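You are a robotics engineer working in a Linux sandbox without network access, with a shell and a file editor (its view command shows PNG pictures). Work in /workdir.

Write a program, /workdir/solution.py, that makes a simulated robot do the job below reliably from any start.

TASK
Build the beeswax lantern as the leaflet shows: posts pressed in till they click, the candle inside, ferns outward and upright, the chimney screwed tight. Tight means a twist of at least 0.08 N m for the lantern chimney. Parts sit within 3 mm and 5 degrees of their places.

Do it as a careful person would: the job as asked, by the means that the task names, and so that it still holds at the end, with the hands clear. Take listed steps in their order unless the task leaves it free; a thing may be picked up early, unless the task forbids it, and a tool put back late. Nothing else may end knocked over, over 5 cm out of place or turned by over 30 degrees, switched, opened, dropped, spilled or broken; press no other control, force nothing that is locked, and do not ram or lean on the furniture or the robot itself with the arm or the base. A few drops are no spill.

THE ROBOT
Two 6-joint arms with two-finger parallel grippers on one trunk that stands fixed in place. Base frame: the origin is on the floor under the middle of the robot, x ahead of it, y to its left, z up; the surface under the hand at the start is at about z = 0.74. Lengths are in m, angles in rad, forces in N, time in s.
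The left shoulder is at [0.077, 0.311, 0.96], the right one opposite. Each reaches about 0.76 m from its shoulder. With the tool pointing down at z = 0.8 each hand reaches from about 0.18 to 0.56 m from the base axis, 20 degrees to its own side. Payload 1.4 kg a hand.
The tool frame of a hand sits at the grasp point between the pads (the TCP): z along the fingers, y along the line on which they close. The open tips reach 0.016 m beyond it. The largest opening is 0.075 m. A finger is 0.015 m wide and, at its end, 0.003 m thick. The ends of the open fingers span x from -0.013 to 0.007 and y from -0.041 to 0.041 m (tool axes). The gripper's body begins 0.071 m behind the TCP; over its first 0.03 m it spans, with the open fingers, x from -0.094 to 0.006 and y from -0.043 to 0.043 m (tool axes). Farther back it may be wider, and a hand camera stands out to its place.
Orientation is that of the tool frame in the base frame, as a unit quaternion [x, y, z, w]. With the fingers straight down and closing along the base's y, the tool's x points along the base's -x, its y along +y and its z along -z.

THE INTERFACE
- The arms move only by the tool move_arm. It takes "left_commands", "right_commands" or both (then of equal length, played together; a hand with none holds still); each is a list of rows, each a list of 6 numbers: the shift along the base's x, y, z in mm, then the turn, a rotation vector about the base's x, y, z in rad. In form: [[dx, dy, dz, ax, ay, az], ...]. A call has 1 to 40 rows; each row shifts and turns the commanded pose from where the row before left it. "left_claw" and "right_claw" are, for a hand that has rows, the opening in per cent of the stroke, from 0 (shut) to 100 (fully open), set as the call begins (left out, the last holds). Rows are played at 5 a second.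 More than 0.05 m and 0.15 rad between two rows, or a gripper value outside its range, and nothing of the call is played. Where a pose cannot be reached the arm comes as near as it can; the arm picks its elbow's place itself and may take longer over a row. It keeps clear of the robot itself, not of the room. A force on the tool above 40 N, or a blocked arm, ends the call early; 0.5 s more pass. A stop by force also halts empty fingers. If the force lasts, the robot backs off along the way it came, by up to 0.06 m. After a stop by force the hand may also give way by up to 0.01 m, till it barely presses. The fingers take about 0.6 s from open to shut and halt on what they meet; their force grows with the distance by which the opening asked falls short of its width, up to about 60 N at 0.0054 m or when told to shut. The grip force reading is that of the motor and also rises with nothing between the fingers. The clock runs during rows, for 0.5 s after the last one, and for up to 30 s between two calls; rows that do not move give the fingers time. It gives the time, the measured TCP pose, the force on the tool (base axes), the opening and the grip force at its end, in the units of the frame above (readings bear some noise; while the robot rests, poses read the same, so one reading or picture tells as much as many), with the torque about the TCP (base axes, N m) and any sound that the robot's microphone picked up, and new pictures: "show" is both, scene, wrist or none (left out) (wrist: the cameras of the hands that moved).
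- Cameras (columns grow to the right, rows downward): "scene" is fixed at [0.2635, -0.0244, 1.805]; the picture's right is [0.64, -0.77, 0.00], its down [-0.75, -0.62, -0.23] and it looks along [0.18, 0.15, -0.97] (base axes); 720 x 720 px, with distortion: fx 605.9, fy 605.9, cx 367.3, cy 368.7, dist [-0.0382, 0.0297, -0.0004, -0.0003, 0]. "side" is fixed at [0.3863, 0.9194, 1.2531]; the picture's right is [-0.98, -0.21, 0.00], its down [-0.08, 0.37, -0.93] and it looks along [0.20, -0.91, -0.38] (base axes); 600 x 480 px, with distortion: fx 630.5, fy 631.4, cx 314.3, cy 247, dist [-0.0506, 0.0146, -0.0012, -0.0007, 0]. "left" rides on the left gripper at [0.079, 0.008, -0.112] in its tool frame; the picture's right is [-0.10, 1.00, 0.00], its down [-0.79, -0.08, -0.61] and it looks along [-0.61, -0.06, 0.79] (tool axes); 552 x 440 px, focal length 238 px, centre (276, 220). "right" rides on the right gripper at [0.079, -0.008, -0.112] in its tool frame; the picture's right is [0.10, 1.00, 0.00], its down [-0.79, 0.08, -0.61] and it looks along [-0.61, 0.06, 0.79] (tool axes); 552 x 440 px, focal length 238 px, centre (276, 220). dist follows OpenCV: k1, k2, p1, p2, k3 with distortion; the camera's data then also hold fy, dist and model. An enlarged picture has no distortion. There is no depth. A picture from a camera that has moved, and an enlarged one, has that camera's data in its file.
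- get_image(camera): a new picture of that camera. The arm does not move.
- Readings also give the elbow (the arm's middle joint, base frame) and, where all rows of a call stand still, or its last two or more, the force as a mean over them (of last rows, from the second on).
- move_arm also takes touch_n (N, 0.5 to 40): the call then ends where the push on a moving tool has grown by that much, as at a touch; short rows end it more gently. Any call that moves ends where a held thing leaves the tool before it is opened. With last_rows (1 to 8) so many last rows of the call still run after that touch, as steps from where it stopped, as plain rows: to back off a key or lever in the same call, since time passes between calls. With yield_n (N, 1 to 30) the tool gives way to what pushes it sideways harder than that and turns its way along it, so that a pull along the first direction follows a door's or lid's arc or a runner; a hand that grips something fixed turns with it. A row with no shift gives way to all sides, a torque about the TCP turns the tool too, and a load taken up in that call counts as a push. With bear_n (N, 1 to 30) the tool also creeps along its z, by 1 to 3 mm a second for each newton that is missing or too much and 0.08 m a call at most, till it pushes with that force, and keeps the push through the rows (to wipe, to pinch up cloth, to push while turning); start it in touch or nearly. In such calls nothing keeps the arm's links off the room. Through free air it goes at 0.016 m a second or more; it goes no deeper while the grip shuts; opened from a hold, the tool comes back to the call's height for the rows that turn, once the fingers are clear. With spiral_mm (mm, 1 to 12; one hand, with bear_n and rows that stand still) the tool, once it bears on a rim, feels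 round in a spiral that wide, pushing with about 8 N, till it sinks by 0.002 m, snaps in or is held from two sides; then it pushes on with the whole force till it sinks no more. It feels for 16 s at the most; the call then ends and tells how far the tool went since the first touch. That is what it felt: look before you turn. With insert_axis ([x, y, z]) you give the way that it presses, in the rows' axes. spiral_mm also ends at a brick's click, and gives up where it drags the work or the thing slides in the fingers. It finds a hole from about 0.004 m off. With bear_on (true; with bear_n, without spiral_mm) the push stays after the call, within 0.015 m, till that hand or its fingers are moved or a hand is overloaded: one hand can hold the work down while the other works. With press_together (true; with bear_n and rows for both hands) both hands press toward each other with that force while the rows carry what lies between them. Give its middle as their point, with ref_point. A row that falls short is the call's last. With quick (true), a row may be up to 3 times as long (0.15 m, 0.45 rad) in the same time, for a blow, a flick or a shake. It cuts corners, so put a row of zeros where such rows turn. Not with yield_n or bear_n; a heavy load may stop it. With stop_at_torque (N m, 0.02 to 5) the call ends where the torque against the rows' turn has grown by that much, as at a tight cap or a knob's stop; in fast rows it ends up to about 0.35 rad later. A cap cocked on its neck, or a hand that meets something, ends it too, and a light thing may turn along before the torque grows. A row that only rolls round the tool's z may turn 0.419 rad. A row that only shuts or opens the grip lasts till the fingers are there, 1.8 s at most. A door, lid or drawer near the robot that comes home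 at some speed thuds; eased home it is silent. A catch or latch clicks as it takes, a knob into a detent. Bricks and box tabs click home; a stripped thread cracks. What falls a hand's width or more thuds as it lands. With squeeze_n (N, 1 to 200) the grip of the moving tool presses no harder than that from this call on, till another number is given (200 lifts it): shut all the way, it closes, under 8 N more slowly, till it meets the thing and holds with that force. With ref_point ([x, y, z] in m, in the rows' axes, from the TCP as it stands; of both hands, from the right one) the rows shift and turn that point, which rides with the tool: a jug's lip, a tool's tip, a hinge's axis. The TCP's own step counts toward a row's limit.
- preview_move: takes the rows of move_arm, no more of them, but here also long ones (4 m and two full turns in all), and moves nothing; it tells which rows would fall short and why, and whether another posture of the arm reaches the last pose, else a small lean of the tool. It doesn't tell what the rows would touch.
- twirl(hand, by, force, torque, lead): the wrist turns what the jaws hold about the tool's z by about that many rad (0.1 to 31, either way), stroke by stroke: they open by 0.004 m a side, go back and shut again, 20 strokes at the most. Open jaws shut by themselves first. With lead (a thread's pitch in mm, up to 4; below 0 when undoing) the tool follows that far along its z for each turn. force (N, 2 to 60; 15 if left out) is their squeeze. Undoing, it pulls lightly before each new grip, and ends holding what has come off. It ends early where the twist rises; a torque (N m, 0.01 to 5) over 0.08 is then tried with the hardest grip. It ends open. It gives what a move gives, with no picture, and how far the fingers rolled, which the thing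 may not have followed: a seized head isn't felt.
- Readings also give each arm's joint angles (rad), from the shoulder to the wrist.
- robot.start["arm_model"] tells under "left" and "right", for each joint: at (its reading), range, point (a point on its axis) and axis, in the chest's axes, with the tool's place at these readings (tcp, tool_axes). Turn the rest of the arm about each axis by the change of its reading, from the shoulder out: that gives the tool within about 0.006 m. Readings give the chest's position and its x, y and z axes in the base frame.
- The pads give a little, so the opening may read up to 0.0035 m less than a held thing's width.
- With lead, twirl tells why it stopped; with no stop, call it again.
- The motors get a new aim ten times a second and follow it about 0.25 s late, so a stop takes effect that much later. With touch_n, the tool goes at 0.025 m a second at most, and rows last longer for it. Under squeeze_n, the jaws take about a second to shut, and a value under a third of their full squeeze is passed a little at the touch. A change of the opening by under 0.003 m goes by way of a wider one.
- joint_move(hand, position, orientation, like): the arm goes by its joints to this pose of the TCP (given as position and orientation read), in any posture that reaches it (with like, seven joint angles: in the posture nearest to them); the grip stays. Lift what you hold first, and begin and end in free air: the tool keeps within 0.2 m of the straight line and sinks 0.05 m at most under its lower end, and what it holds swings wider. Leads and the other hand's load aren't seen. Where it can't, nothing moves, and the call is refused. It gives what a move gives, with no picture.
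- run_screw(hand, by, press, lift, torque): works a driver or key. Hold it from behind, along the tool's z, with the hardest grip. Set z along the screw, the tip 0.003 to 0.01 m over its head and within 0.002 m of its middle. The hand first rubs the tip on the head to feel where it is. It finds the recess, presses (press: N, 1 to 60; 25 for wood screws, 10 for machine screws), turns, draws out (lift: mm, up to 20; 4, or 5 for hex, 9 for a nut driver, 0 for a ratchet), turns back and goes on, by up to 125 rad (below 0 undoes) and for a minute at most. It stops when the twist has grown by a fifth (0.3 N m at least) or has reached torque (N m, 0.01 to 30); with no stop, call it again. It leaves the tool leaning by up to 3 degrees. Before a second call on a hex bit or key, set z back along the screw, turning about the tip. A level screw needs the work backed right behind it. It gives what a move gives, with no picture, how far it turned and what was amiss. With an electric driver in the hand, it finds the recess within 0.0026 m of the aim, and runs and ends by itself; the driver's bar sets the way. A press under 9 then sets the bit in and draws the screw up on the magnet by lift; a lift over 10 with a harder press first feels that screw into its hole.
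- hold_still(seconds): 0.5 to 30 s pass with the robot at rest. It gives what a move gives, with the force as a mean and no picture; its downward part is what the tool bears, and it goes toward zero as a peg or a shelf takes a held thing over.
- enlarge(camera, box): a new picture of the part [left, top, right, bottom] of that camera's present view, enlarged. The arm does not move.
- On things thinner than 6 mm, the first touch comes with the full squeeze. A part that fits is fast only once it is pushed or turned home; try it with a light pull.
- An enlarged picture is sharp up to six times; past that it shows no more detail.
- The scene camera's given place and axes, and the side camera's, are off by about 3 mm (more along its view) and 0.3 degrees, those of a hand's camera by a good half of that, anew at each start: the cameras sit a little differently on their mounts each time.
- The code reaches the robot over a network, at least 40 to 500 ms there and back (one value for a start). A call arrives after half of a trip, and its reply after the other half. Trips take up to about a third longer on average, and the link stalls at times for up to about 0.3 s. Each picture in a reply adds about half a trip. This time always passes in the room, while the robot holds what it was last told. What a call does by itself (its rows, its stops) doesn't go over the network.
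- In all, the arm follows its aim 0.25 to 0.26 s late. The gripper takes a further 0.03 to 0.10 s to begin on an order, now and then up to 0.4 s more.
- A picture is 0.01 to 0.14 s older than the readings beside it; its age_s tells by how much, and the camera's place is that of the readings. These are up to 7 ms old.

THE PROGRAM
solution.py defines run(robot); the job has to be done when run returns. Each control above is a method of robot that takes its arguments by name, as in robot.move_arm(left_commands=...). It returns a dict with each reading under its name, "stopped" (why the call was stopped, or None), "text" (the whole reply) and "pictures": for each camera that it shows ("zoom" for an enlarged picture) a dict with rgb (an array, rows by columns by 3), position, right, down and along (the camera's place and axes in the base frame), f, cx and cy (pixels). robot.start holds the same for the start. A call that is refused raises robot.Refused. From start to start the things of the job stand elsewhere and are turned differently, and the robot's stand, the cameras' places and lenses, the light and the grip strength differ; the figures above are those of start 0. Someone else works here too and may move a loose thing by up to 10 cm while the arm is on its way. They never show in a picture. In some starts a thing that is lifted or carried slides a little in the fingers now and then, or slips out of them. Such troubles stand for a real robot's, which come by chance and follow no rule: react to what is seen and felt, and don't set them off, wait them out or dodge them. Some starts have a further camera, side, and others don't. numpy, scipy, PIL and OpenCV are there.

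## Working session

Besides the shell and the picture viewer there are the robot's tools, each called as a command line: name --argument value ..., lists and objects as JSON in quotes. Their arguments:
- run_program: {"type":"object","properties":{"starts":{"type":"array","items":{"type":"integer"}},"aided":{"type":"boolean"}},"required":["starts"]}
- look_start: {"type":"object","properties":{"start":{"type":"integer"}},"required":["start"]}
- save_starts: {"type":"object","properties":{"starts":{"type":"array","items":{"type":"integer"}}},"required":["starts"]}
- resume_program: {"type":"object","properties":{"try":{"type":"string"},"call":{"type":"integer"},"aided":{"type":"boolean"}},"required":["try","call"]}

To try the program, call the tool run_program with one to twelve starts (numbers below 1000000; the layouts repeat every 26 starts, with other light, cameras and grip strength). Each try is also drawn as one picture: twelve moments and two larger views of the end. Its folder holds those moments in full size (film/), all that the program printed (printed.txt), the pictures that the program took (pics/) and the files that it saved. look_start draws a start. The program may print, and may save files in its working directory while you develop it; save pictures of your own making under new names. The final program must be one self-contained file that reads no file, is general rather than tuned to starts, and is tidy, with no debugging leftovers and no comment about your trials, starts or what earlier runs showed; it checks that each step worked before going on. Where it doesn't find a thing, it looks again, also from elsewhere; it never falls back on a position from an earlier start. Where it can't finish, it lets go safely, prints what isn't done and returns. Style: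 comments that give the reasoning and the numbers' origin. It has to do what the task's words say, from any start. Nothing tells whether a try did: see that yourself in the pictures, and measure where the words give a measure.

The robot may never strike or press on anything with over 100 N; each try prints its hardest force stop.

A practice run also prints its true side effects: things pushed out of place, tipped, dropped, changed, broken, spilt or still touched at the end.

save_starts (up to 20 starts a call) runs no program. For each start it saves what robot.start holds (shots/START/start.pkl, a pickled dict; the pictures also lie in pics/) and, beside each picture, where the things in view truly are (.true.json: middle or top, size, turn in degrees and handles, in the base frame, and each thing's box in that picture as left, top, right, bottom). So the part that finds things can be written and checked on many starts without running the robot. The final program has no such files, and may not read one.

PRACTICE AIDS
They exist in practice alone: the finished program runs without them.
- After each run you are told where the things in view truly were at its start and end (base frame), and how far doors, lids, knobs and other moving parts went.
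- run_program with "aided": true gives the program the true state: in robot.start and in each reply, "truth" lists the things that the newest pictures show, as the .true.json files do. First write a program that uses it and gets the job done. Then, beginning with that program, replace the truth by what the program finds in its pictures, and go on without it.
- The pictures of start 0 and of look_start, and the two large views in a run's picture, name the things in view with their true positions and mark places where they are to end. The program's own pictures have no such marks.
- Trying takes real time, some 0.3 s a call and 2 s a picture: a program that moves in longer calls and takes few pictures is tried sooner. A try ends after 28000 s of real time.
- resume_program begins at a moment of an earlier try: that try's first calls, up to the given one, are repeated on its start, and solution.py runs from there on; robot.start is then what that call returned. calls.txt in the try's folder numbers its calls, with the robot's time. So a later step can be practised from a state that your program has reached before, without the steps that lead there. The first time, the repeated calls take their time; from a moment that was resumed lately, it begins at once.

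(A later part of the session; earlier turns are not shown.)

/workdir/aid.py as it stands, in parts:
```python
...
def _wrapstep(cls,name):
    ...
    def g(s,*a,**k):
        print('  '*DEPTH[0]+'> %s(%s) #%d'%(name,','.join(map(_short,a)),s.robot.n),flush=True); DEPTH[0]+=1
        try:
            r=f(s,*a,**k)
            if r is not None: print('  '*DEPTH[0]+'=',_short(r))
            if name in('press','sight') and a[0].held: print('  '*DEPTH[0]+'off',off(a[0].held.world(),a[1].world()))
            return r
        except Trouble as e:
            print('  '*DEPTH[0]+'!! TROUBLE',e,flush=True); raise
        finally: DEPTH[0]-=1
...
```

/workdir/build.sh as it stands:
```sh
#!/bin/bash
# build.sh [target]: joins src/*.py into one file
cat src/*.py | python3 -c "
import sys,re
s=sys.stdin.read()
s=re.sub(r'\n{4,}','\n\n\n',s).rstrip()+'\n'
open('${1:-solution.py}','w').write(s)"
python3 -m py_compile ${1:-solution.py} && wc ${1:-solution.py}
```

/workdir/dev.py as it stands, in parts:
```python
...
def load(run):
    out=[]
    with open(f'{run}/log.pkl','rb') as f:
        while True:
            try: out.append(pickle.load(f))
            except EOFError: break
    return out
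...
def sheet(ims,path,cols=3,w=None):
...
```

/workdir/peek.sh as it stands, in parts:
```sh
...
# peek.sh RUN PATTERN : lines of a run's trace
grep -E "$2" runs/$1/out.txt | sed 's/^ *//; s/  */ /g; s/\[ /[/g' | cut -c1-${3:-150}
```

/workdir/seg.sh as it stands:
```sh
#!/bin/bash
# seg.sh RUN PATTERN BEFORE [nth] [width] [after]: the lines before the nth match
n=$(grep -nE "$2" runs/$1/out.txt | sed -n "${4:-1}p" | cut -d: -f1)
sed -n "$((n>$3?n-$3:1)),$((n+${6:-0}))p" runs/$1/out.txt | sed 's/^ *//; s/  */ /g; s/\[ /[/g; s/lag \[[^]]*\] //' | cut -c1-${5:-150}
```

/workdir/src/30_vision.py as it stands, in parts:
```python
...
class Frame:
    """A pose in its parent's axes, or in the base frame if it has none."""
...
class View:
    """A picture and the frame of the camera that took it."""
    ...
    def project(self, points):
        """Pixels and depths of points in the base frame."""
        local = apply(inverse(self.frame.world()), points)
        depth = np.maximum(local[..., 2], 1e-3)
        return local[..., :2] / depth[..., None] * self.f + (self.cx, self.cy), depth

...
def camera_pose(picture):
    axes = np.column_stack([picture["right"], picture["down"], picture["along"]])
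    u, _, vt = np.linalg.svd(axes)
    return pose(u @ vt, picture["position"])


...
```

run_program --starts '[33,20,38,40,35,29,41,49]'

```text
start 33: the program ran to its end; ended at 529 s after 246 calls; force stops 0; side effects: none; picture: runs/047_start33/film.png
truly, at the start (base frame, m): lantern base middle [0.407, -0.05, 0.753], turned -140.0 degrees; votive candle middle [0.489, -0.485, 0.765], turned 82.0 degrees; beeswax pane middle [0.415, -0.369, 0.8], turned -92.0 degrees; beeswax pane middle [0.455, -0.37, 0.8], turned -92.0 degrees; beeswax pane middle [0.495, -0.372, 0.8], turned -92.0 degrees; beeswax pane middle [0.535, -0.374, 0.8], turned -92.0 degrees; lantern roof middle [0.585, 0.275, 0.755], turned -83.0 degrees; lantern post middle [0.386, 0.283, 0.814], turned -105.0 degrees; lantern post middle [0.374, 0.237, 0.814], turned -105.0 degrees; lantern post middle [0.361, 0.19, 0.814], turned -105.0 degrees; lantern post middle [0.349, 0.144, 0.814], turned -105.0 degrees; lantern chimney middle [0.394, -0.198, 0.762], turned 166.0 degrees; post holder middle [0.367, 0.213, 0.75], turned -105.0 degrees; pane holder middle [0.475, -0.371, 0.753], turned -92.0 degrees; roof rest middle [0.515, 0.231, 0.746], turned -58.0 degrees; leaflet middle [0.686, -0.08, 0.873], turned -99.0 degrees
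truly, at the end (base frame, m): lantern base middle [0.295, -0.061, 0.753], turned 175.0 degrees; votive candle middle [0.489, -0.485, 0.765], turned 82.0 degrees; beeswax pane middle [0.415, -0.369, 0.8], turned -92.0 degrees; beeswax pane middle [0.455, -0.37, 0.8], turned -92.0 degrees; beeswax pane middle [0.495, -0.372, 0.8], turned -92.0 degrees; beeswax pane middle [0.535, -0.374, 0.8], turned -92.0 degrees; lantern roof middle [0.585, 0.275, 0.755], turned -83.0 degrees; lantern post middle [0.481, 0.039, 0.749], turned -118.0 degrees; lantern post middle [0.373, 0.237, 0.814], turned -105.0 degrees; lantern post middle [0.361, 0.19, 0.814], turned -105.0 degrees; lantern post middle [0.348, 0.144, 0.814], turned -105.0 degrees; lantern chimney middle [0.394, -0.198, 0.762], turned 166.0 degrees; pane holder middle [0.475, -0.371, 0.753], turned -92.0 degrees; post holder middle [0.367, 0.213, 0.75], turned -105.0 degrees; roof rest middle [0.515, 0.231, 0.746], turned -58.0 degrees
GAVE UP mount_post the base is not where it was

start 20: the program ran to its end; ended at 296 s after 183 calls; force stops 0; side effects: none; picture: runs/047_start20/film.png
truly, at the start (base frame, m): lantern base middle [0.605, 0.09, 0.753], turned -75.0 degrees; votive candle middle [0.478, -0.046, 0.765], turned 82.0 degrees; beeswax pane middle [0.436, -0.229, 0.8], turned -71.0 degrees; beeswax pane middle [0.474, -0.217, 0.8], turned -71.0 degrees; beeswax pane middle [0.512, -0.204, 0.8], turned -71.0 degrees; beeswax pane middle [0.549, -0.191, 0.8], turned -71.0 degrees; lantern roof middle [0.674, 0.324, 0.754], turned 0.0 degrees; lantern post middle [0.475, 0.381, 0.814], turned -81.0 degrees; lantern post middle [0.483, 0.334, 0.814], turned -81.0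 degrees; lantern post middle [0.49, 0.287, 0.814], turned -81.0 degrees; lantern post middle [0.498, 0.239, 0.814], turned -81.0 degrees; lantern chimney middle [0.754, 0.063, 0.762], turned 41.0 degrees; pane holder middle [0.493, -0.21, 0.753], turned -71.0 degrees; post holder middle [0.486, 0.31, 0.75], turned -81.0 degrees
truly, at the end (base frame, m): lantern base middle [0.605, 0.09, 0.753], turned -75.0 degrees; votive candle middle [0.519, -0.096, 0.762], turned 34.0 degrees; beeswax pane middle [0.436, -0.229, 0.8], turned -71.0 degrees; beeswax pane middle [0.474, -0.217, 0.8], turned -71.0 degrees; beeswax pane middle [0.512, -0.204, 0.8], turned -71.0 degrees; beeswax pane middle [0.549, -0.191, 0.8], turned -71.0 degrees; lantern roof middle [0.674, 0.324, 0.754], turned 0.0 degrees; lantern post middle [0.475, 0.381, 0.814], turned -81.0 degrees; lantern post middle [0.483, 0.334, 0.814], turned -81.0 degrees; lantern post middle [0.49, 0.287, 0.814], turned -81.0 degrees; lantern post middle [0.498, 0.239, 0.814], turned -81.0 degrees; lantern chimney middle [0.754, 0.063, 0.762], turned 41.0 degrees; post holder middle [0.486, 0.31, 0.75], turned -81.0 degrees; pane holder middle [0.493, -0.21, 0.753], turned -71.0 degrees
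GAVE UP bring_base the candle is nowhere to be seen

start 38: the program ran to its end; ended at 871 s after 354 calls; force stops 0; side effects: none; picture: runs/047_start38/film.png
truly, at the start (base frame, m): lantern base middle [0.408, -0.083, 0.753], turned -29.0 degrees; votive candle middle [0.58, -0.238, 0.765], turned 155.0 degrees; beeswax pane middle [0.444, -0.376, 0.8], turned -116.0 degrees; beeswax pane middle [0.48, -0.393, 0.8], turned -116.0 degrees; beeswax pane middle [0.516, -0.41, 0.8], turned -116.0 degrees; beeswax pane middle [0.552, -0.428, 0.8], turned -116.0 degrees; lantern roof middle [0.669, 0.356, 0.754], turned 74.0 degrees; lantern post middle [0.406, 0.253, 0.814], turned -96.0 degrees; lantern post middle [0.4, 0.205, 0.814], turned -96.0 degrees; lantern post middle [0.395, 0.157, 0.814], turned -96.0 degrees; lantern post middle [0.39, 0.11, 0.814], turned -96.0 degrees; lantern chimney middle [0.592, -0.123, 0.762], turned -157.0 degrees; pane holder middle [0.498, -0.402, 0.753], turned -116.0 degrees; post holder middle [0.398, 0.181, 0.75], turned -96.0 degrees
truly, at the end (base frame, m): lantern base middle [0.367, -0.156, 0.753], turned -19.0 degrees; votive candle middle [0.58, -0.238, 0.765], turned 155.0 degrees; beeswax pane middle [0.444, -0.376, 0.8], turned -116.0 degrees; beeswax pane middle [0.48, -0.393, 0.8], turned -116.0 degrees; beeswax pane middle [0.516, -0.41, 0.8], turned -116.0 degrees; beeswax pane middle [0.552, -0.428, 0.8], turned -116.0 degrees; lantern roof middle [0.669, 0.356, 0.754], turned 74.0 degrees; lantern post middle [0.348, -0.164, 0.775], turned -39.0 degrees; lantern post middle [0.4, 0.205, 0.814], turned -96.0 degrees; lantern post middle [0.395, 0.158, 0.814], turned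 -96.0 degrees; lantern post middle [0.39, 0.11, 0.814], turned -96.0 degrees; lantern chimney middle [0.592, -0.123, 0.762], turned -157.0 degrees; pane holder middle [0.498, -0.402, 0.753], turned -116.0 degrees; post holder middle [0.397, 0.181, 0.75], turned -96.0 degrees
GAVE UP mount_post the post is not where it was

start 40: the program ran to its end; ended at 206 s after 93 calls; force stops 0; side effects: ln post0 is still touched; picture: runs/047_start40/film.png
truly, at the start (base frame, m): lantern base middle [0.559, -0.164, 0.753], turned 161.0 degrees; votive candle middle [0.475, -0.006, 0.765], turned -8.0 degrees; beeswax pane middle [0.389, -0.362, 0.8], turned -78.0 degrees; beeswax pane middle [0.428, -0.353, 0.8], turned -78.0 degrees; beeswax pane middle [0.467, -0.345, 0.8], turned -78.0 degrees; beeswax pane middle [0.506, -0.336, 0.8], turned -78.0 degrees; lantern roof middle [0.693, 0.33, 0.756], turned 108.0 degrees; lantern post middle [0.409, 0.323, 0.814], turned -91.0 degrees; lantern post middle [0.408, 0.275, 0.814], turned -91.0 degrees; lantern post middle [0.407, 0.227, 0.814], turned -91.0 degrees; lantern post middle [0.406, 0.179, 0.814], turned -91.0 degrees; lantern chimney middle [0.533, 0.147, 0.762], turned 152.0 degrees; post holder middle [0.408, 0.251, 0.75], turned -91.0 degrees; pane holder middle [0.448, -0.349, 0.753], turned -78.0 degrees; roof rest middle [0.631, 0.322, 0.746], turned -125.0 degrees
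truly, at the end (base frame, m): lantern base middle [0.319, -0.048, 0.753], turned 177.0 degrees; votive candle middle [0.475, -0.006, 0.765], turned -8.0 degrees; beeswax pane middle [0.389, -0.362, 0.8], turned -78.0 degrees; beeswax pane middle [0.428, -0.353, 0.8], turned -78.0 degrees; beeswax pane middle [0.467, -0.345, 0.8], turned -78.0 degrees; beeswax pane middle [0.506, -0.336, 0.8], turned -78.0 degrees; lantern roof middle [0.693, 0.33, 0.756], turned 108.0 degrees; lantern post middle [0.251, 0.459, 0.974], turned -53.0 degrees; lantern post middle [0.407, 0.275, 0.814], turned -91.0 degrees; lantern post middle [0.407, 0.227, 0.814], turned -91.0 degrees; lantern post middle [0.406, 0.179, 0.814], turned -91.0 degrees; lantern chimney middle [0.533, 0.147, 0.762], turned 152.0 degrees; pane holder middle [0.448, -0.349, 0.753], turned -78.0 degrees; post holder middle [0.407, 0.251, 0.75], turned -91.0 degrees
GAVE UP mount_post induced

start 35: the program ran to its end; ended at 311 s after 177 calls; force stops 0; side effects: none; picture: runs/047_start35/film.png
truly, at the start (base frame, m): lantern base middle [0.513, -0.006, 0.753], turned 5.0 degrees; votive candle middle [0.455, 0.126, 0.765], turned 105.0 degrees; beeswax pane middle [0.412, -0.292, 0.8], turned -110.0 degrees; beeswax pane middle [0.45, -0.305, 0.8], turned -110.0 degrees; beeswax pane middle [0.487, -0.319, 0.8], turned -110.0 degrees; beeswax pane middle [0.525, -0.332, 0.8], turned -110.0 degrees; lantern roof middle [0.529, 0.474, 0.753], turned 134.0 degrees; lantern post middle [0.364, 0.227, 0.814], turned -129.0 degrees; lantern post middle [0.334, 0.189, 0.814], turned -129.0 degrees; lantern post middle [0.304, 0.152, 0.814], turned -129.0 degrees; lantern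 post middle [0.274, 0.115, 0.814], turned -129.0 degrees; lantern chimney middle [0.226, 0.356, 0.762], turned -62.0 degrees; post holder middle [0.319, 0.171, 0.75], turned -129.0 degrees; pane holder middle [0.469, -0.312, 0.753], turned -110.0 degrees; roof rest middle [0.553, 0.355, 0.746], turned -90.0 degrees
truly, at the end (base frame, m): lantern base middle [0.326, -0.052, 0.753], turned 1.0 degrees; votive candle middle [0.455, 0.126, 0.765], turned 105.0 degrees; beeswax pane middle [0.412, -0.292, 0.8], turned -110.0 degrees; beeswax pane middle [0.45, -0.305, 0.8], turned -110.0 degrees; beeswax pane middle [0.487, -0.319, 0.8], turned -110.0 degrees; beeswax pane middle [0.525, -0.332, 0.8], turned -110.0 degrees; lantern roof middle [0.529, 0.474, 0.753], turned 134.0 degrees; lantern post middle [0.378, -0.104, 0.82], turned 91.0 degrees; lantern post middle [0.334, 0.19, 0.814], turned -129.0 degrees; lantern post middle [0.304, 0.152, 0.814], turned -129.0 degrees; lantern post middle [0.274, 0.115, 0.814], turned -129.0 degrees; lantern chimney middle [0.226, 0.356, 0.762], turned -62.0 degrees; pane holder middle [0.469, -0.312, 0.753], turned -110.0 degrees; post holder middle [0.319, 0.171, 0.75], turned -129.0 degrees; roof rest middle [0.553, 0.355, 0.746], turned -90.0 degrees
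ALL DONE 172

start 29: the program ran to its end; ended at 358 s after 205 calls; force stops 0; side effects: none; picture: runs/047_start29/film.png
truly, at the start (base frame, m): lantern base middle [0.477, 0.062, 0.753], turned -127.0 degrees; votive candle middle [0.671, -0.281, 0.765], turned 153.0 degrees; beeswax pane middle [0.377, -0.24, 0.8], turned -103.0 degrees; beeswax pane middle [0.416, -0.249, 0.8], turned -103.0 degrees; beeswax pane middle [0.455, -0.258, 0.8], turned -103.0 degrees; beeswax pane middle [0.494, -0.266, 0.8], turned -103.0 degrees; lantern roof middle [0.544, 0.489, 0.746], turned -166.0 degrees; lantern post middle [0.364, 0.372, 0.814], turned -89.0 degrees; lantern post middle [0.365, 0.324, 0.814], turned -89.0 degrees; lantern post middle [0.365, 0.276, 0.814], turned -89.0 degrees; lantern post middle [0.366, 0.228, 0.814], turned -89.0 degrees; lantern chimney middle [0.57, 0.248, 0.762], turned -116.0 degrees; pane holder middle [0.435, -0.253, 0.753], turned -103.0 degrees; post holder middle [0.365, 0.3, 0.75], turned -89.0 degrees
truly, at the end (base frame, m): lantern base middle [0.322, -0.057, 0.753], turned -93.0 degrees; votive candle middle [0.671, -0.281, 0.765], turned 153.0 degrees; beeswax pane middle [0.377, -0.24, 0.8], turned -103.0 degrees; beeswax pane middle [0.416, -0.249, 0.8], turned -103.0 degrees; beeswax pane middle [0.455, -0.258, 0.8], turned -103.0 degrees; beeswax pane middle [0.494, -0.266, 0.8], turned -103.0 degrees; lantern roof middle [0.544, 0.489, 0.746], turned -166.0 degrees; lantern post middle [0.371, -0.112, 0.82], turned 87.0 degrees; lantern post middle [0.364, 0.324, 0.814], turned -89.0 degrees; lantern post middle [0.365, 0.276, 0.814], turned -89.0 degrees; lantern post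 middle [0.366, 0.228, 0.814], turned -89.0 degrees; lantern chimney middle [0.57, 0.248, 0.762], turned -116.0 degrees; post holder middle [0.365, 0.3, 0.75], turned -89.0 degrees; pane holder middle [0.435, -0.253, 0.753], turned -103.0 degrees
ALL DONE 200

start 41: the program ran to its end; ended at 746 s after 353 calls; force stops 0; side effects: none; picture: runs/047_start41/film.png
truly, at the start (base frame, m): lantern base middle [0.475, 0.046, 0.753], turned -95.0 degrees; votive candle middle [0.635, -0.167, 0.765], turned 87.0 degrees; beeswax pane middle [0.385, -0.269, 0.8], turned -96.0 degrees; beeswax pane middle [0.425, -0.273, 0.8], turned -96.0 degrees; beeswax pane middle [0.465, -0.277, 0.8], turned -96.0 degrees; beeswax pane middle [0.505, -0.281, 0.8], turned -96.0 degrees; lantern roof middle [0.56, 0.427, 0.757], turned -48.0 degrees; lantern post middle [0.342, 0.398, 0.814], turned -68.0 degrees; lantern post middle [0.361, 0.353, 0.814], turned -68.0 degrees; lantern post middle [0.379, 0.309, 0.814], turned -68.0 degrees; lantern post middle [0.397, 0.264, 0.814], turned -68.0 degrees; lantern chimney middle [0.306, 0.102, 0.762], turned 15.0 degrees; post holder middle [0.37, 0.331, 0.75], turned -68.0 degrees; pane holder middle [0.445, -0.275, 0.753], turned -96.0 degrees; roof rest middle [0.562, 0.371, 0.746], turned -82.0 degrees
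truly, at the end (base frame, m): lantern base middle [0.302, -0.049, 0.753], turned -89.0 degrees; votive candle middle [0.635, -0.167, 0.765], turned 87.0 degrees; beeswax pane middle [0.385, -0.269, 0.8], turned -96.0 degrees; beeswax pane middle [0.425, -0.273, 0.8], turned -96.0 degrees; beeswax pane middle [0.465, -0.277, 0.8], turned -96.0 degrees; beeswax pane middle [0.505, -0.281, 0.8], turned -96.0 degrees; lantern roof middle [0.56, 0.427, 0.757], turned -48.0 degrees; lantern post middle [0.346, 0.147, 0.806], turned -124.0 degrees; lantern post middle [0.36, 0.353, 0.814], turned -67.0 degrees; lantern post middle [0.378, 0.309, 0.814], turned -67.0 degrees; lantern post middle [0.397, 0.264, 0.814], turned -67.0 degrees; lantern chimney middle [0.306, 0.102, 0.762], turned 15.0 degrees; post holder middle [0.369, 0.331, 0.75], turned -67.0 degrees; pane holder middle [0.445, -0.275, 0.753], turned -96.0 degrees; roof rest middle [0.562, 0.371, 0.746], turned -82.0 degrees
GAVE UP mount_post a post has fallen where the hands can't take it up

start 49: the program ran to its end; ended at 764 s after 432 calls; force stops 0; side effects: none; picture: runs/047_start49/film.png
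truly, at the start (base frame, m): lantern base middle [0.448, 0.025, 0.753], turned 69.0 degrees; votive candle middle [0.555, -0.112, 0.765], turned -155.0 degrees; beeswax pane middle [0.396, -0.318, 0.8], turned -61.0 degrees; beeswax pane middle [0.431, -0.299, 0.8], turned -61.0 degrees; beeswax pane middle [0.466, -0.279, 0.8], turned -61.0 degrees; beeswax pane middle [0.501, -0.26, 0.8], turned -61.0 degrees; lantern roof middle [0.545, 0.272, 0.753], turned -76.0 degrees; lantern post middle [0.351, 0.36, 0.814], turned -85.0 degrees; lantern post middle [0.355, 0.312, 0.814], turned -85.0 degrees; lantern post middle [0.359, 0.264, 0.814], turned -85.0 degrees; lantern post middle [0.363, 0.216, 0.814], turned -85.0 degrees; lantern chimney middle [0.348, 0.438, 0.762], turned 138.0 degrees; post holder middle [0.357, 0.288, 0.75], turned -85.0 degrees; pane holder middle [0.448, -0.289, 0.753], turned -61.0 degrees; roof rest middle [0.558, 0.375, 0.746], turned -85.0 degrees
truly, at the end (base frame, m): lantern base middle [0.331, -0.066, 0.753], turned 85.0 degrees; votive candle middle [0.494, -0.409, 0.765], turned 170.0 degrees; beeswax pane middle [0.396, -0.318, 0.8], turned -61.0 degrees; beeswax pane middle [0.431, -0.299, 0.8], turned -61.0 degrees; beeswax pane middle [0.466, -0.279, 0.8], turned -61.0 degrees; beeswax pane middle [0.501, -0.26, 0.8], turned -61.0 degrees; lantern roof middle [0.545, 0.272, 0.753], turned -76.0 degrees; lantern post middle [0.35, -0.031, 0.775], turned -91.0 degrees; lantern post middle [0.354, 0.312, 0.814], turned -85.0 degrees; lantern post middle [0.358, 0.264, 0.814], turned -85.0 degrees; lantern post middle [0.362, 0.216, 0.814], turned -85.0 degrees; lantern chimney middle [0.348, 0.438, 0.762], turned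 138.0 degrees; post holder middle [0.356, 0.288, 0.75], turned -85.0 degrees; pane holder middle [0.448, -0.289, 0.753], turned -61.0 degrees; roof rest middle [0.558, 0.375, 0.746], turned -85.0 degrees
GAVE UP mount_post the post is not where it was
```

```bash
cd /workdir; ./build.sh >/dev/null; for s in 20 33 38 40 41 49; do echo "== $s"; grep -E "^ *fit [12] " runs/047_start$s/out.txt | sed 's/^ *//' | cut -c1-90; grep -E "TROUBLE|INDUCED|> take|> set_aside|> abandon|snap" runs/047_start$s/out.txt | sed 's/^ *//; s/!! TROUBLE/!/; s/ #[0-9]*$//' | uniq | cut -c1-60 | tr '\n' ';' | cut -c1-900; echo; done
```

```text
== 20
fit 1 locate hand 0.98/516 | f [1.3, -0.0, -0.7, -2.6, 2.7, 3.5]
fit 2 locate hand 1.00/515 | f [-0.9, -0.9, 2.0, 0.4, 0.1, 0.3]
> set_aside(candle,.,.);> take(right,candle,grip(tilt 18));! the candle slipped out of the fingers;! the candle is nowhere to be seen;

== 33
fit 1 locate hand 0.82/516 | f [0.8, 0.8, 0.1, 1.5, 1.7, 1.7]
fit 2 locate hand 0.99/515 | f [0.7, 1.3, 2.5, -4.1, 2.1, 0.6]
> take(left,post,grip(tilt 22));INDUCED DROP [372. 113. 782.];! the post slipped out of the fingers;> set_aside(post,.);> take(left,post,grip(tilt 90));> take(left,post,grip(tilt 64));! the base is not where it was;> set_aside(post,.);> take(left,post,grip(tilt 64));! the base is not where it was;> set_aside(post,.);

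== 38
fit 1 locate hand 0.99/515 | f [0.1, 1.7, 2.7, -3.0, -1.5, -2.4]
fit 2 locate hand 1.00/516 | f [-1.0, 0.1, -0.6, -1.8, -2.0, -2.5]
> take(left,post,grip(tilt 13));INDUCED DROP [364. -41. 791.];! the post slipped out of the fingers;! the post is not where it was;! the ends of the post are not clear;! a post has fallen where the hands can't take it up;! the post is not where it was;! a post has fallen where the hands can't take it up;! the post is not where it was;! a post has fallen where the hands can't take it up;! the post is not where it was;! a post has fallen where the hands can't take it up;! the post is not where it was;> set_aside(post,.);> take(left,post,grip(tilt -90));! the post is not where it was;

== 40
fit 1 locate hand 0.97/516 | f [-0.1, 0.2, -3.1, -0.3, -1.6, -1.8]
fit 2 locate hand 0.94/516 | f [-0.3, -1.0, -2.2, -0.6, -0.5, -2.6]
> take(left,post,grip(tilt 22));! induced;> abandon(left);! the left hand was stopped on its way;

== 41
fit 1 locate hand 0.80/516 | f [0.4, -1.0, -1.8, -0.7, 4.3, 1.3]
fit 2 locate hand 0.98/515 | f [-1.4, -0.3, 0.9, -0.7, 0.5, 0.7]
> take(left,post,grip(tilt 22));INDUCED DROP [347. 151. 784.];! the post slipped out of the fingers;! the post is not where it was;! a post has fallen where the hands can't take it up;! the ends of the post are not clear;! the post is not where it was;! a post has fallen where the hands can't take it up;! the post is not where it was;! a post has fallen where the hands can't take it up;! the post is not where it was;! a post has fallen where the hands can't take it up;! the post is not where it was;! the ends of the post are not clear;! a post has fallen where the hands can't take it up;

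== 49
fit 1 locate hand 0.78/516 | f [1.7, -0.4, -3.8, 0.7, 1.5, -1.7]
fit 2 locate hand 0.96/516 | f [-1.8, 0.8, -2.5, -0.4, -0.3, 0.5]
> take(left,post,grip(tilt 13));INDUCED DROP [359.  20. 788.];! the post slipped out of the fingers;! the post is not where it was;! a post has fallen where the hands can't take it up;! the post is not where it was;! a post has fallen where the hands can't take it up;> set_aside(candle,.,.);> take(right,candle,grip(tilt 18));> set_aside(post,.);! the post is out of reach;> set_aside(post,.);> take(right,post,grip(tilt 90));! the post is not where it was;> take(left,post,grip(tilt 64));! the post is not where it was;
```

```bash
cd /workdir; ./seg.sh 047_start20 "TROUBLE" 22 1 170; echo; ./seg.sh 047_start40 "> abandon" 0 1 170 8
```

```text
#24 r [250.1 -461.1 1020.5] F [0.4 -0.1 0.9] w 0.075 0.1 
#26 l [252.4 460.1 1020.8] F [-0.1 -0.2 -1. ] w 0.0752 0.0 
CHECKPOINT 2 26 16:50:58
> attempt(.) #26
> bring_base() #26
> set_aside(candle,.,.) #26
> take(right,candle,grip(tilt 18)) #26
> reach_for(right,candle,grip(tilt 18)) #26
> travel(right,[474 -58 849]) #26
#27 r claw 0.058 [471.8 -55.8 848.8] F [-0.5 -0.5 1. ] w 0.0583 0.0 
> look(right,candle) #28
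fit 7 locate candle 0.93/176 | hand [-1.4, -2.1, -0.9, -14.2, 6.4, -10.0] candle [-1.2, 1.5, -0.0, -0.2, -0.7, -14.1]
#31 r [477.7 -52.7 809.1] F [-0.9 -0.8 0. ] w 0.0583 0.1 
> look(right,candle) #31
fit 8 locate candle 0.92/176 | hand [0.1, -0.8, 0.1, -1.5, -0.1, -0.8] candle [0.1, 0.8, 0.0, -0.9, 0.1, 1.3]
steer True 2 [0.8 -0.2 0.2 -7.2 2.3 0.6]
#36 r [479.3 -52.1 791.3] F [-0.1 0. 0.1] w 0.0583 0.0 
> pinch(right,candle,grip(tilt 18)) #36
#37 r claw 0.000 [479. -51.7 791.3] F [1.8 0.7 2.7] w 0.0429 52.6 
#38 r [474.7 -54.4 804.5] F [0.7 -0.5 -2.8] w 0.0429 51.8 
#39 r [475. -54.5 811.3] F [1.1 0.6 -1.4] w 0.0429 51.3 
> travel(right,[494 -359 821]) #39
!! TROUBLE the candle slipped out of the fingers

> abandon(left) #89
> travel(left,[211 213 924]) #89
#91 l [211.5 210.8 940. ] F [0.3 -0.3 -0.1] w 0.0171 52.2 ["left hand out of reach, approached as far as the arm can: row 34 (row 34: the arm would meet the robot's body;
!! TROUBLE the left hand was stopped on its way
!! TROUBLE the left hand was stopped on its way
> withdraw(right) #91
> withdraw(right) #91
> travel(left,[252 461 1020]) #91
#92 l [250.7 461.6 1017.7] F [-1.8 -1. -1.6] w 0.0171 51.7 
```

```bash
cd /workdir; grep -n -A14 "def runpics\|def getpic" lib.py | cut -d- -f2- | head -24; cat > t71.py <<'E'
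from aid import *
import glob,json
CASES=[('047_start38',(0.348,-0.164),0),('047_start41',(0.346,0.147),0),('047_start49',(0.35,-0.031),0),('047_start33',(0.37,0.11),0),('047_start35',(0.36,0.08),0),('047_start29',(0.36,0.06),0),('046_start514',(0.45,0.05),0),('047_start20',(0.519,-0.096),-1),('044_start476',(0.699,-0.116),-1)]
def pic(f):
    d=json.load(open(f[:-3]+'json')); d['rgb']=cv2.imread(f)[...,::-1].copy(); return d
def scenes(run): return sorted(glob.glob('runs/%s/pics/*_scene.png'%run))
if __name__=='__main__':
  ims=[]
  for run,xy,k in CASES:
    fs=scenes(run); print(run,[f.split('/')[-1][:3] for f in fs])
E
python3 t71.py
```

```text
19:def runpics(run):
    """log entries with their pictures attached"""
    L=load(run); files=sorted(_g.glob(run+'/pics/*.png'),key=lambda f:int(os.path.basename(f).split('_')[0]))
    groups={}
    for f in files: groups.setdefault(int(os.path.basename(f).split('_')[0]),[]).append(f)
    keys=sorted(groups); k=0
    for e in L:
        if e[3]['pictures']:
            for f in groups[keys[k]]:
                c=os.path.basename(f)[:-4].split('_')[1]
                if c in e[3]['pictures']: e[3]['pictures'][c]['file']=f
            k+=1
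    return L
32:def getpic(p):
    p=dict(p); p['rgb']=cv2.imread(p['file'])[:,:,::-1].copy(); return p
NAMES={'lantern base':'base','lantern post':'post','beeswax pane':'pane','lantern roof':'roof','votive candle':'candle','lantern chimney':'chimney','post holder':'post holder','pane holder':'pane holder'}
def truth_poses(T):
    return [(NAMES[x['name']],standing(x['centre'][0],x['centre'][1],x['yaw']*DEG,x['foot_top_z'][0])) for x in T if x['name'] in NAMES]
047_start38 ['000', '012', '083', '098', '105', '145', '160', '166', '198', '212', '218', '254', '268', '274', '305', '319', '325']
047_start41 ['000', '015', '107', '122', '129', '165', '179', '192', '227', '241', '251', '278', '292', '302', '336', '349', '359']
047_start49 ['000', '014', '089', '104', '116', '141', '156', '167', '191', '205', '330', '331', '415', '416']
047_start33 ['000', '014', '079', '095', '176', '194', '229', '245', '260']
047_start35 ['000', '015', '113', '128']
047_start29 ['000', '014', '085', '100', '107', '137', '138']
046_start514 ['000', '009', '185', '199', '209', '223', '233', '247', '256', '270', '313']
047_start20 ['000', '014', '054', '062', '088', '095', '120', '127', '151', '158', '182', '188']
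044_start476 ['000', '006', '088', '328', '354', '360', '383', '389', '412', '418', '440', '446']
```

```bash
cd /workdir; cat > t72.py <<'E'
from t71 import *
ims=[]
for (run,xy,k),n in zip(CASES,(98,122,104,95,128,100,199,54,354)):
    p=pic('runs/%s/pics/%03d_scene.png'%(run,n)); v=View(p,Frame(camera_pose(p)))
    u=v.project(np.array([[*xy,.76]]))[0][0].astype(int)
    im=cv2.resize(np.pad(p['rgb'],((90,90),(90,90),(0,0)))[u[1]:u[1]+180,u[0]:u[0]+180,::-1],(400,400),interpolation=cv2.INTER_CUBIC); cv2.putText(im,run,(5,20),0,.6,(0,0,255),2); ims.append(im)
sheet(ims,'v/a.jpg',3)
E
python3 t72.py; for s in 38 41 49; do grep -E "fit .* (locate|refine) post [0-9]" runs/047_start$s/out.txt | awk '{printf "%s:%s ",$2,$5}' | cut -c1-420; echo; done
```

```text
14:0.35/120 15:0.33/132 16:0.22/160 17:0.04/200 18:0.17/232 19:0.19/218 20:0.46/278 21:0.46/278 22:0.62/255 23:0.58/278 24:0.51/296 27:0.33/120 28:0.30/128 29:0.28/152 30:0.05/234 31:0.14/205 32:0.16/208 35:0.30/209 36:0.29/208 37:0.33/188 38:0.18/150 39:0.33/166 40:0.38/208 41:0.05/234 42:0.13/218 43:0.17/205 46:0.26/120 47:0.11/162 48:0.13/152 49:0.05/208 50:0.13/226 51:0.16/180 54:0.29/208 55:0.30/210 56:0.29/222 

17:0.01/290 18:0.01/290 19:0.01/288 20:0.09/290 21:0.20/284 22:0.17/270 25:0.18/282 26:0.43/284 27:0.15/282 28:0.51/288 29:0.51/272 30:0.01/292 31:0.01/292 32:0.01/292 33:0.04/272 34:0.03/264 35:0.11/262 38:0.16/282 39:0.21/280 40:0.16/282 41:0.01/292 42:0.01/292 43:0.01/286 46:0.17/282 47:0.19/282 48:0.16/282 49:0.21/284 50:0.22/304 51:0.21/276 52:0.18/284 53:0.27/284 54:0.40/264 57:0.17/282 58:0.36/284 59:0.19/282 

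16:0.30/154 17:0.34/154 18:0.29/282 21:0.29/152 22:0.39/148 23:0.33/136 26:0.41/138 27:0.36/162 28:0.73/72 29:0.72/78 30:0.90/36 45:0.86/270 46:0.85/270 47:0.74/252 61:0.00/260 62:0.01/263 63:0.08/160 64:0.89/252 65:0.89/252 66:0.81/272 73:0.00/256 74:0.00/256 75:0.04/230 
```

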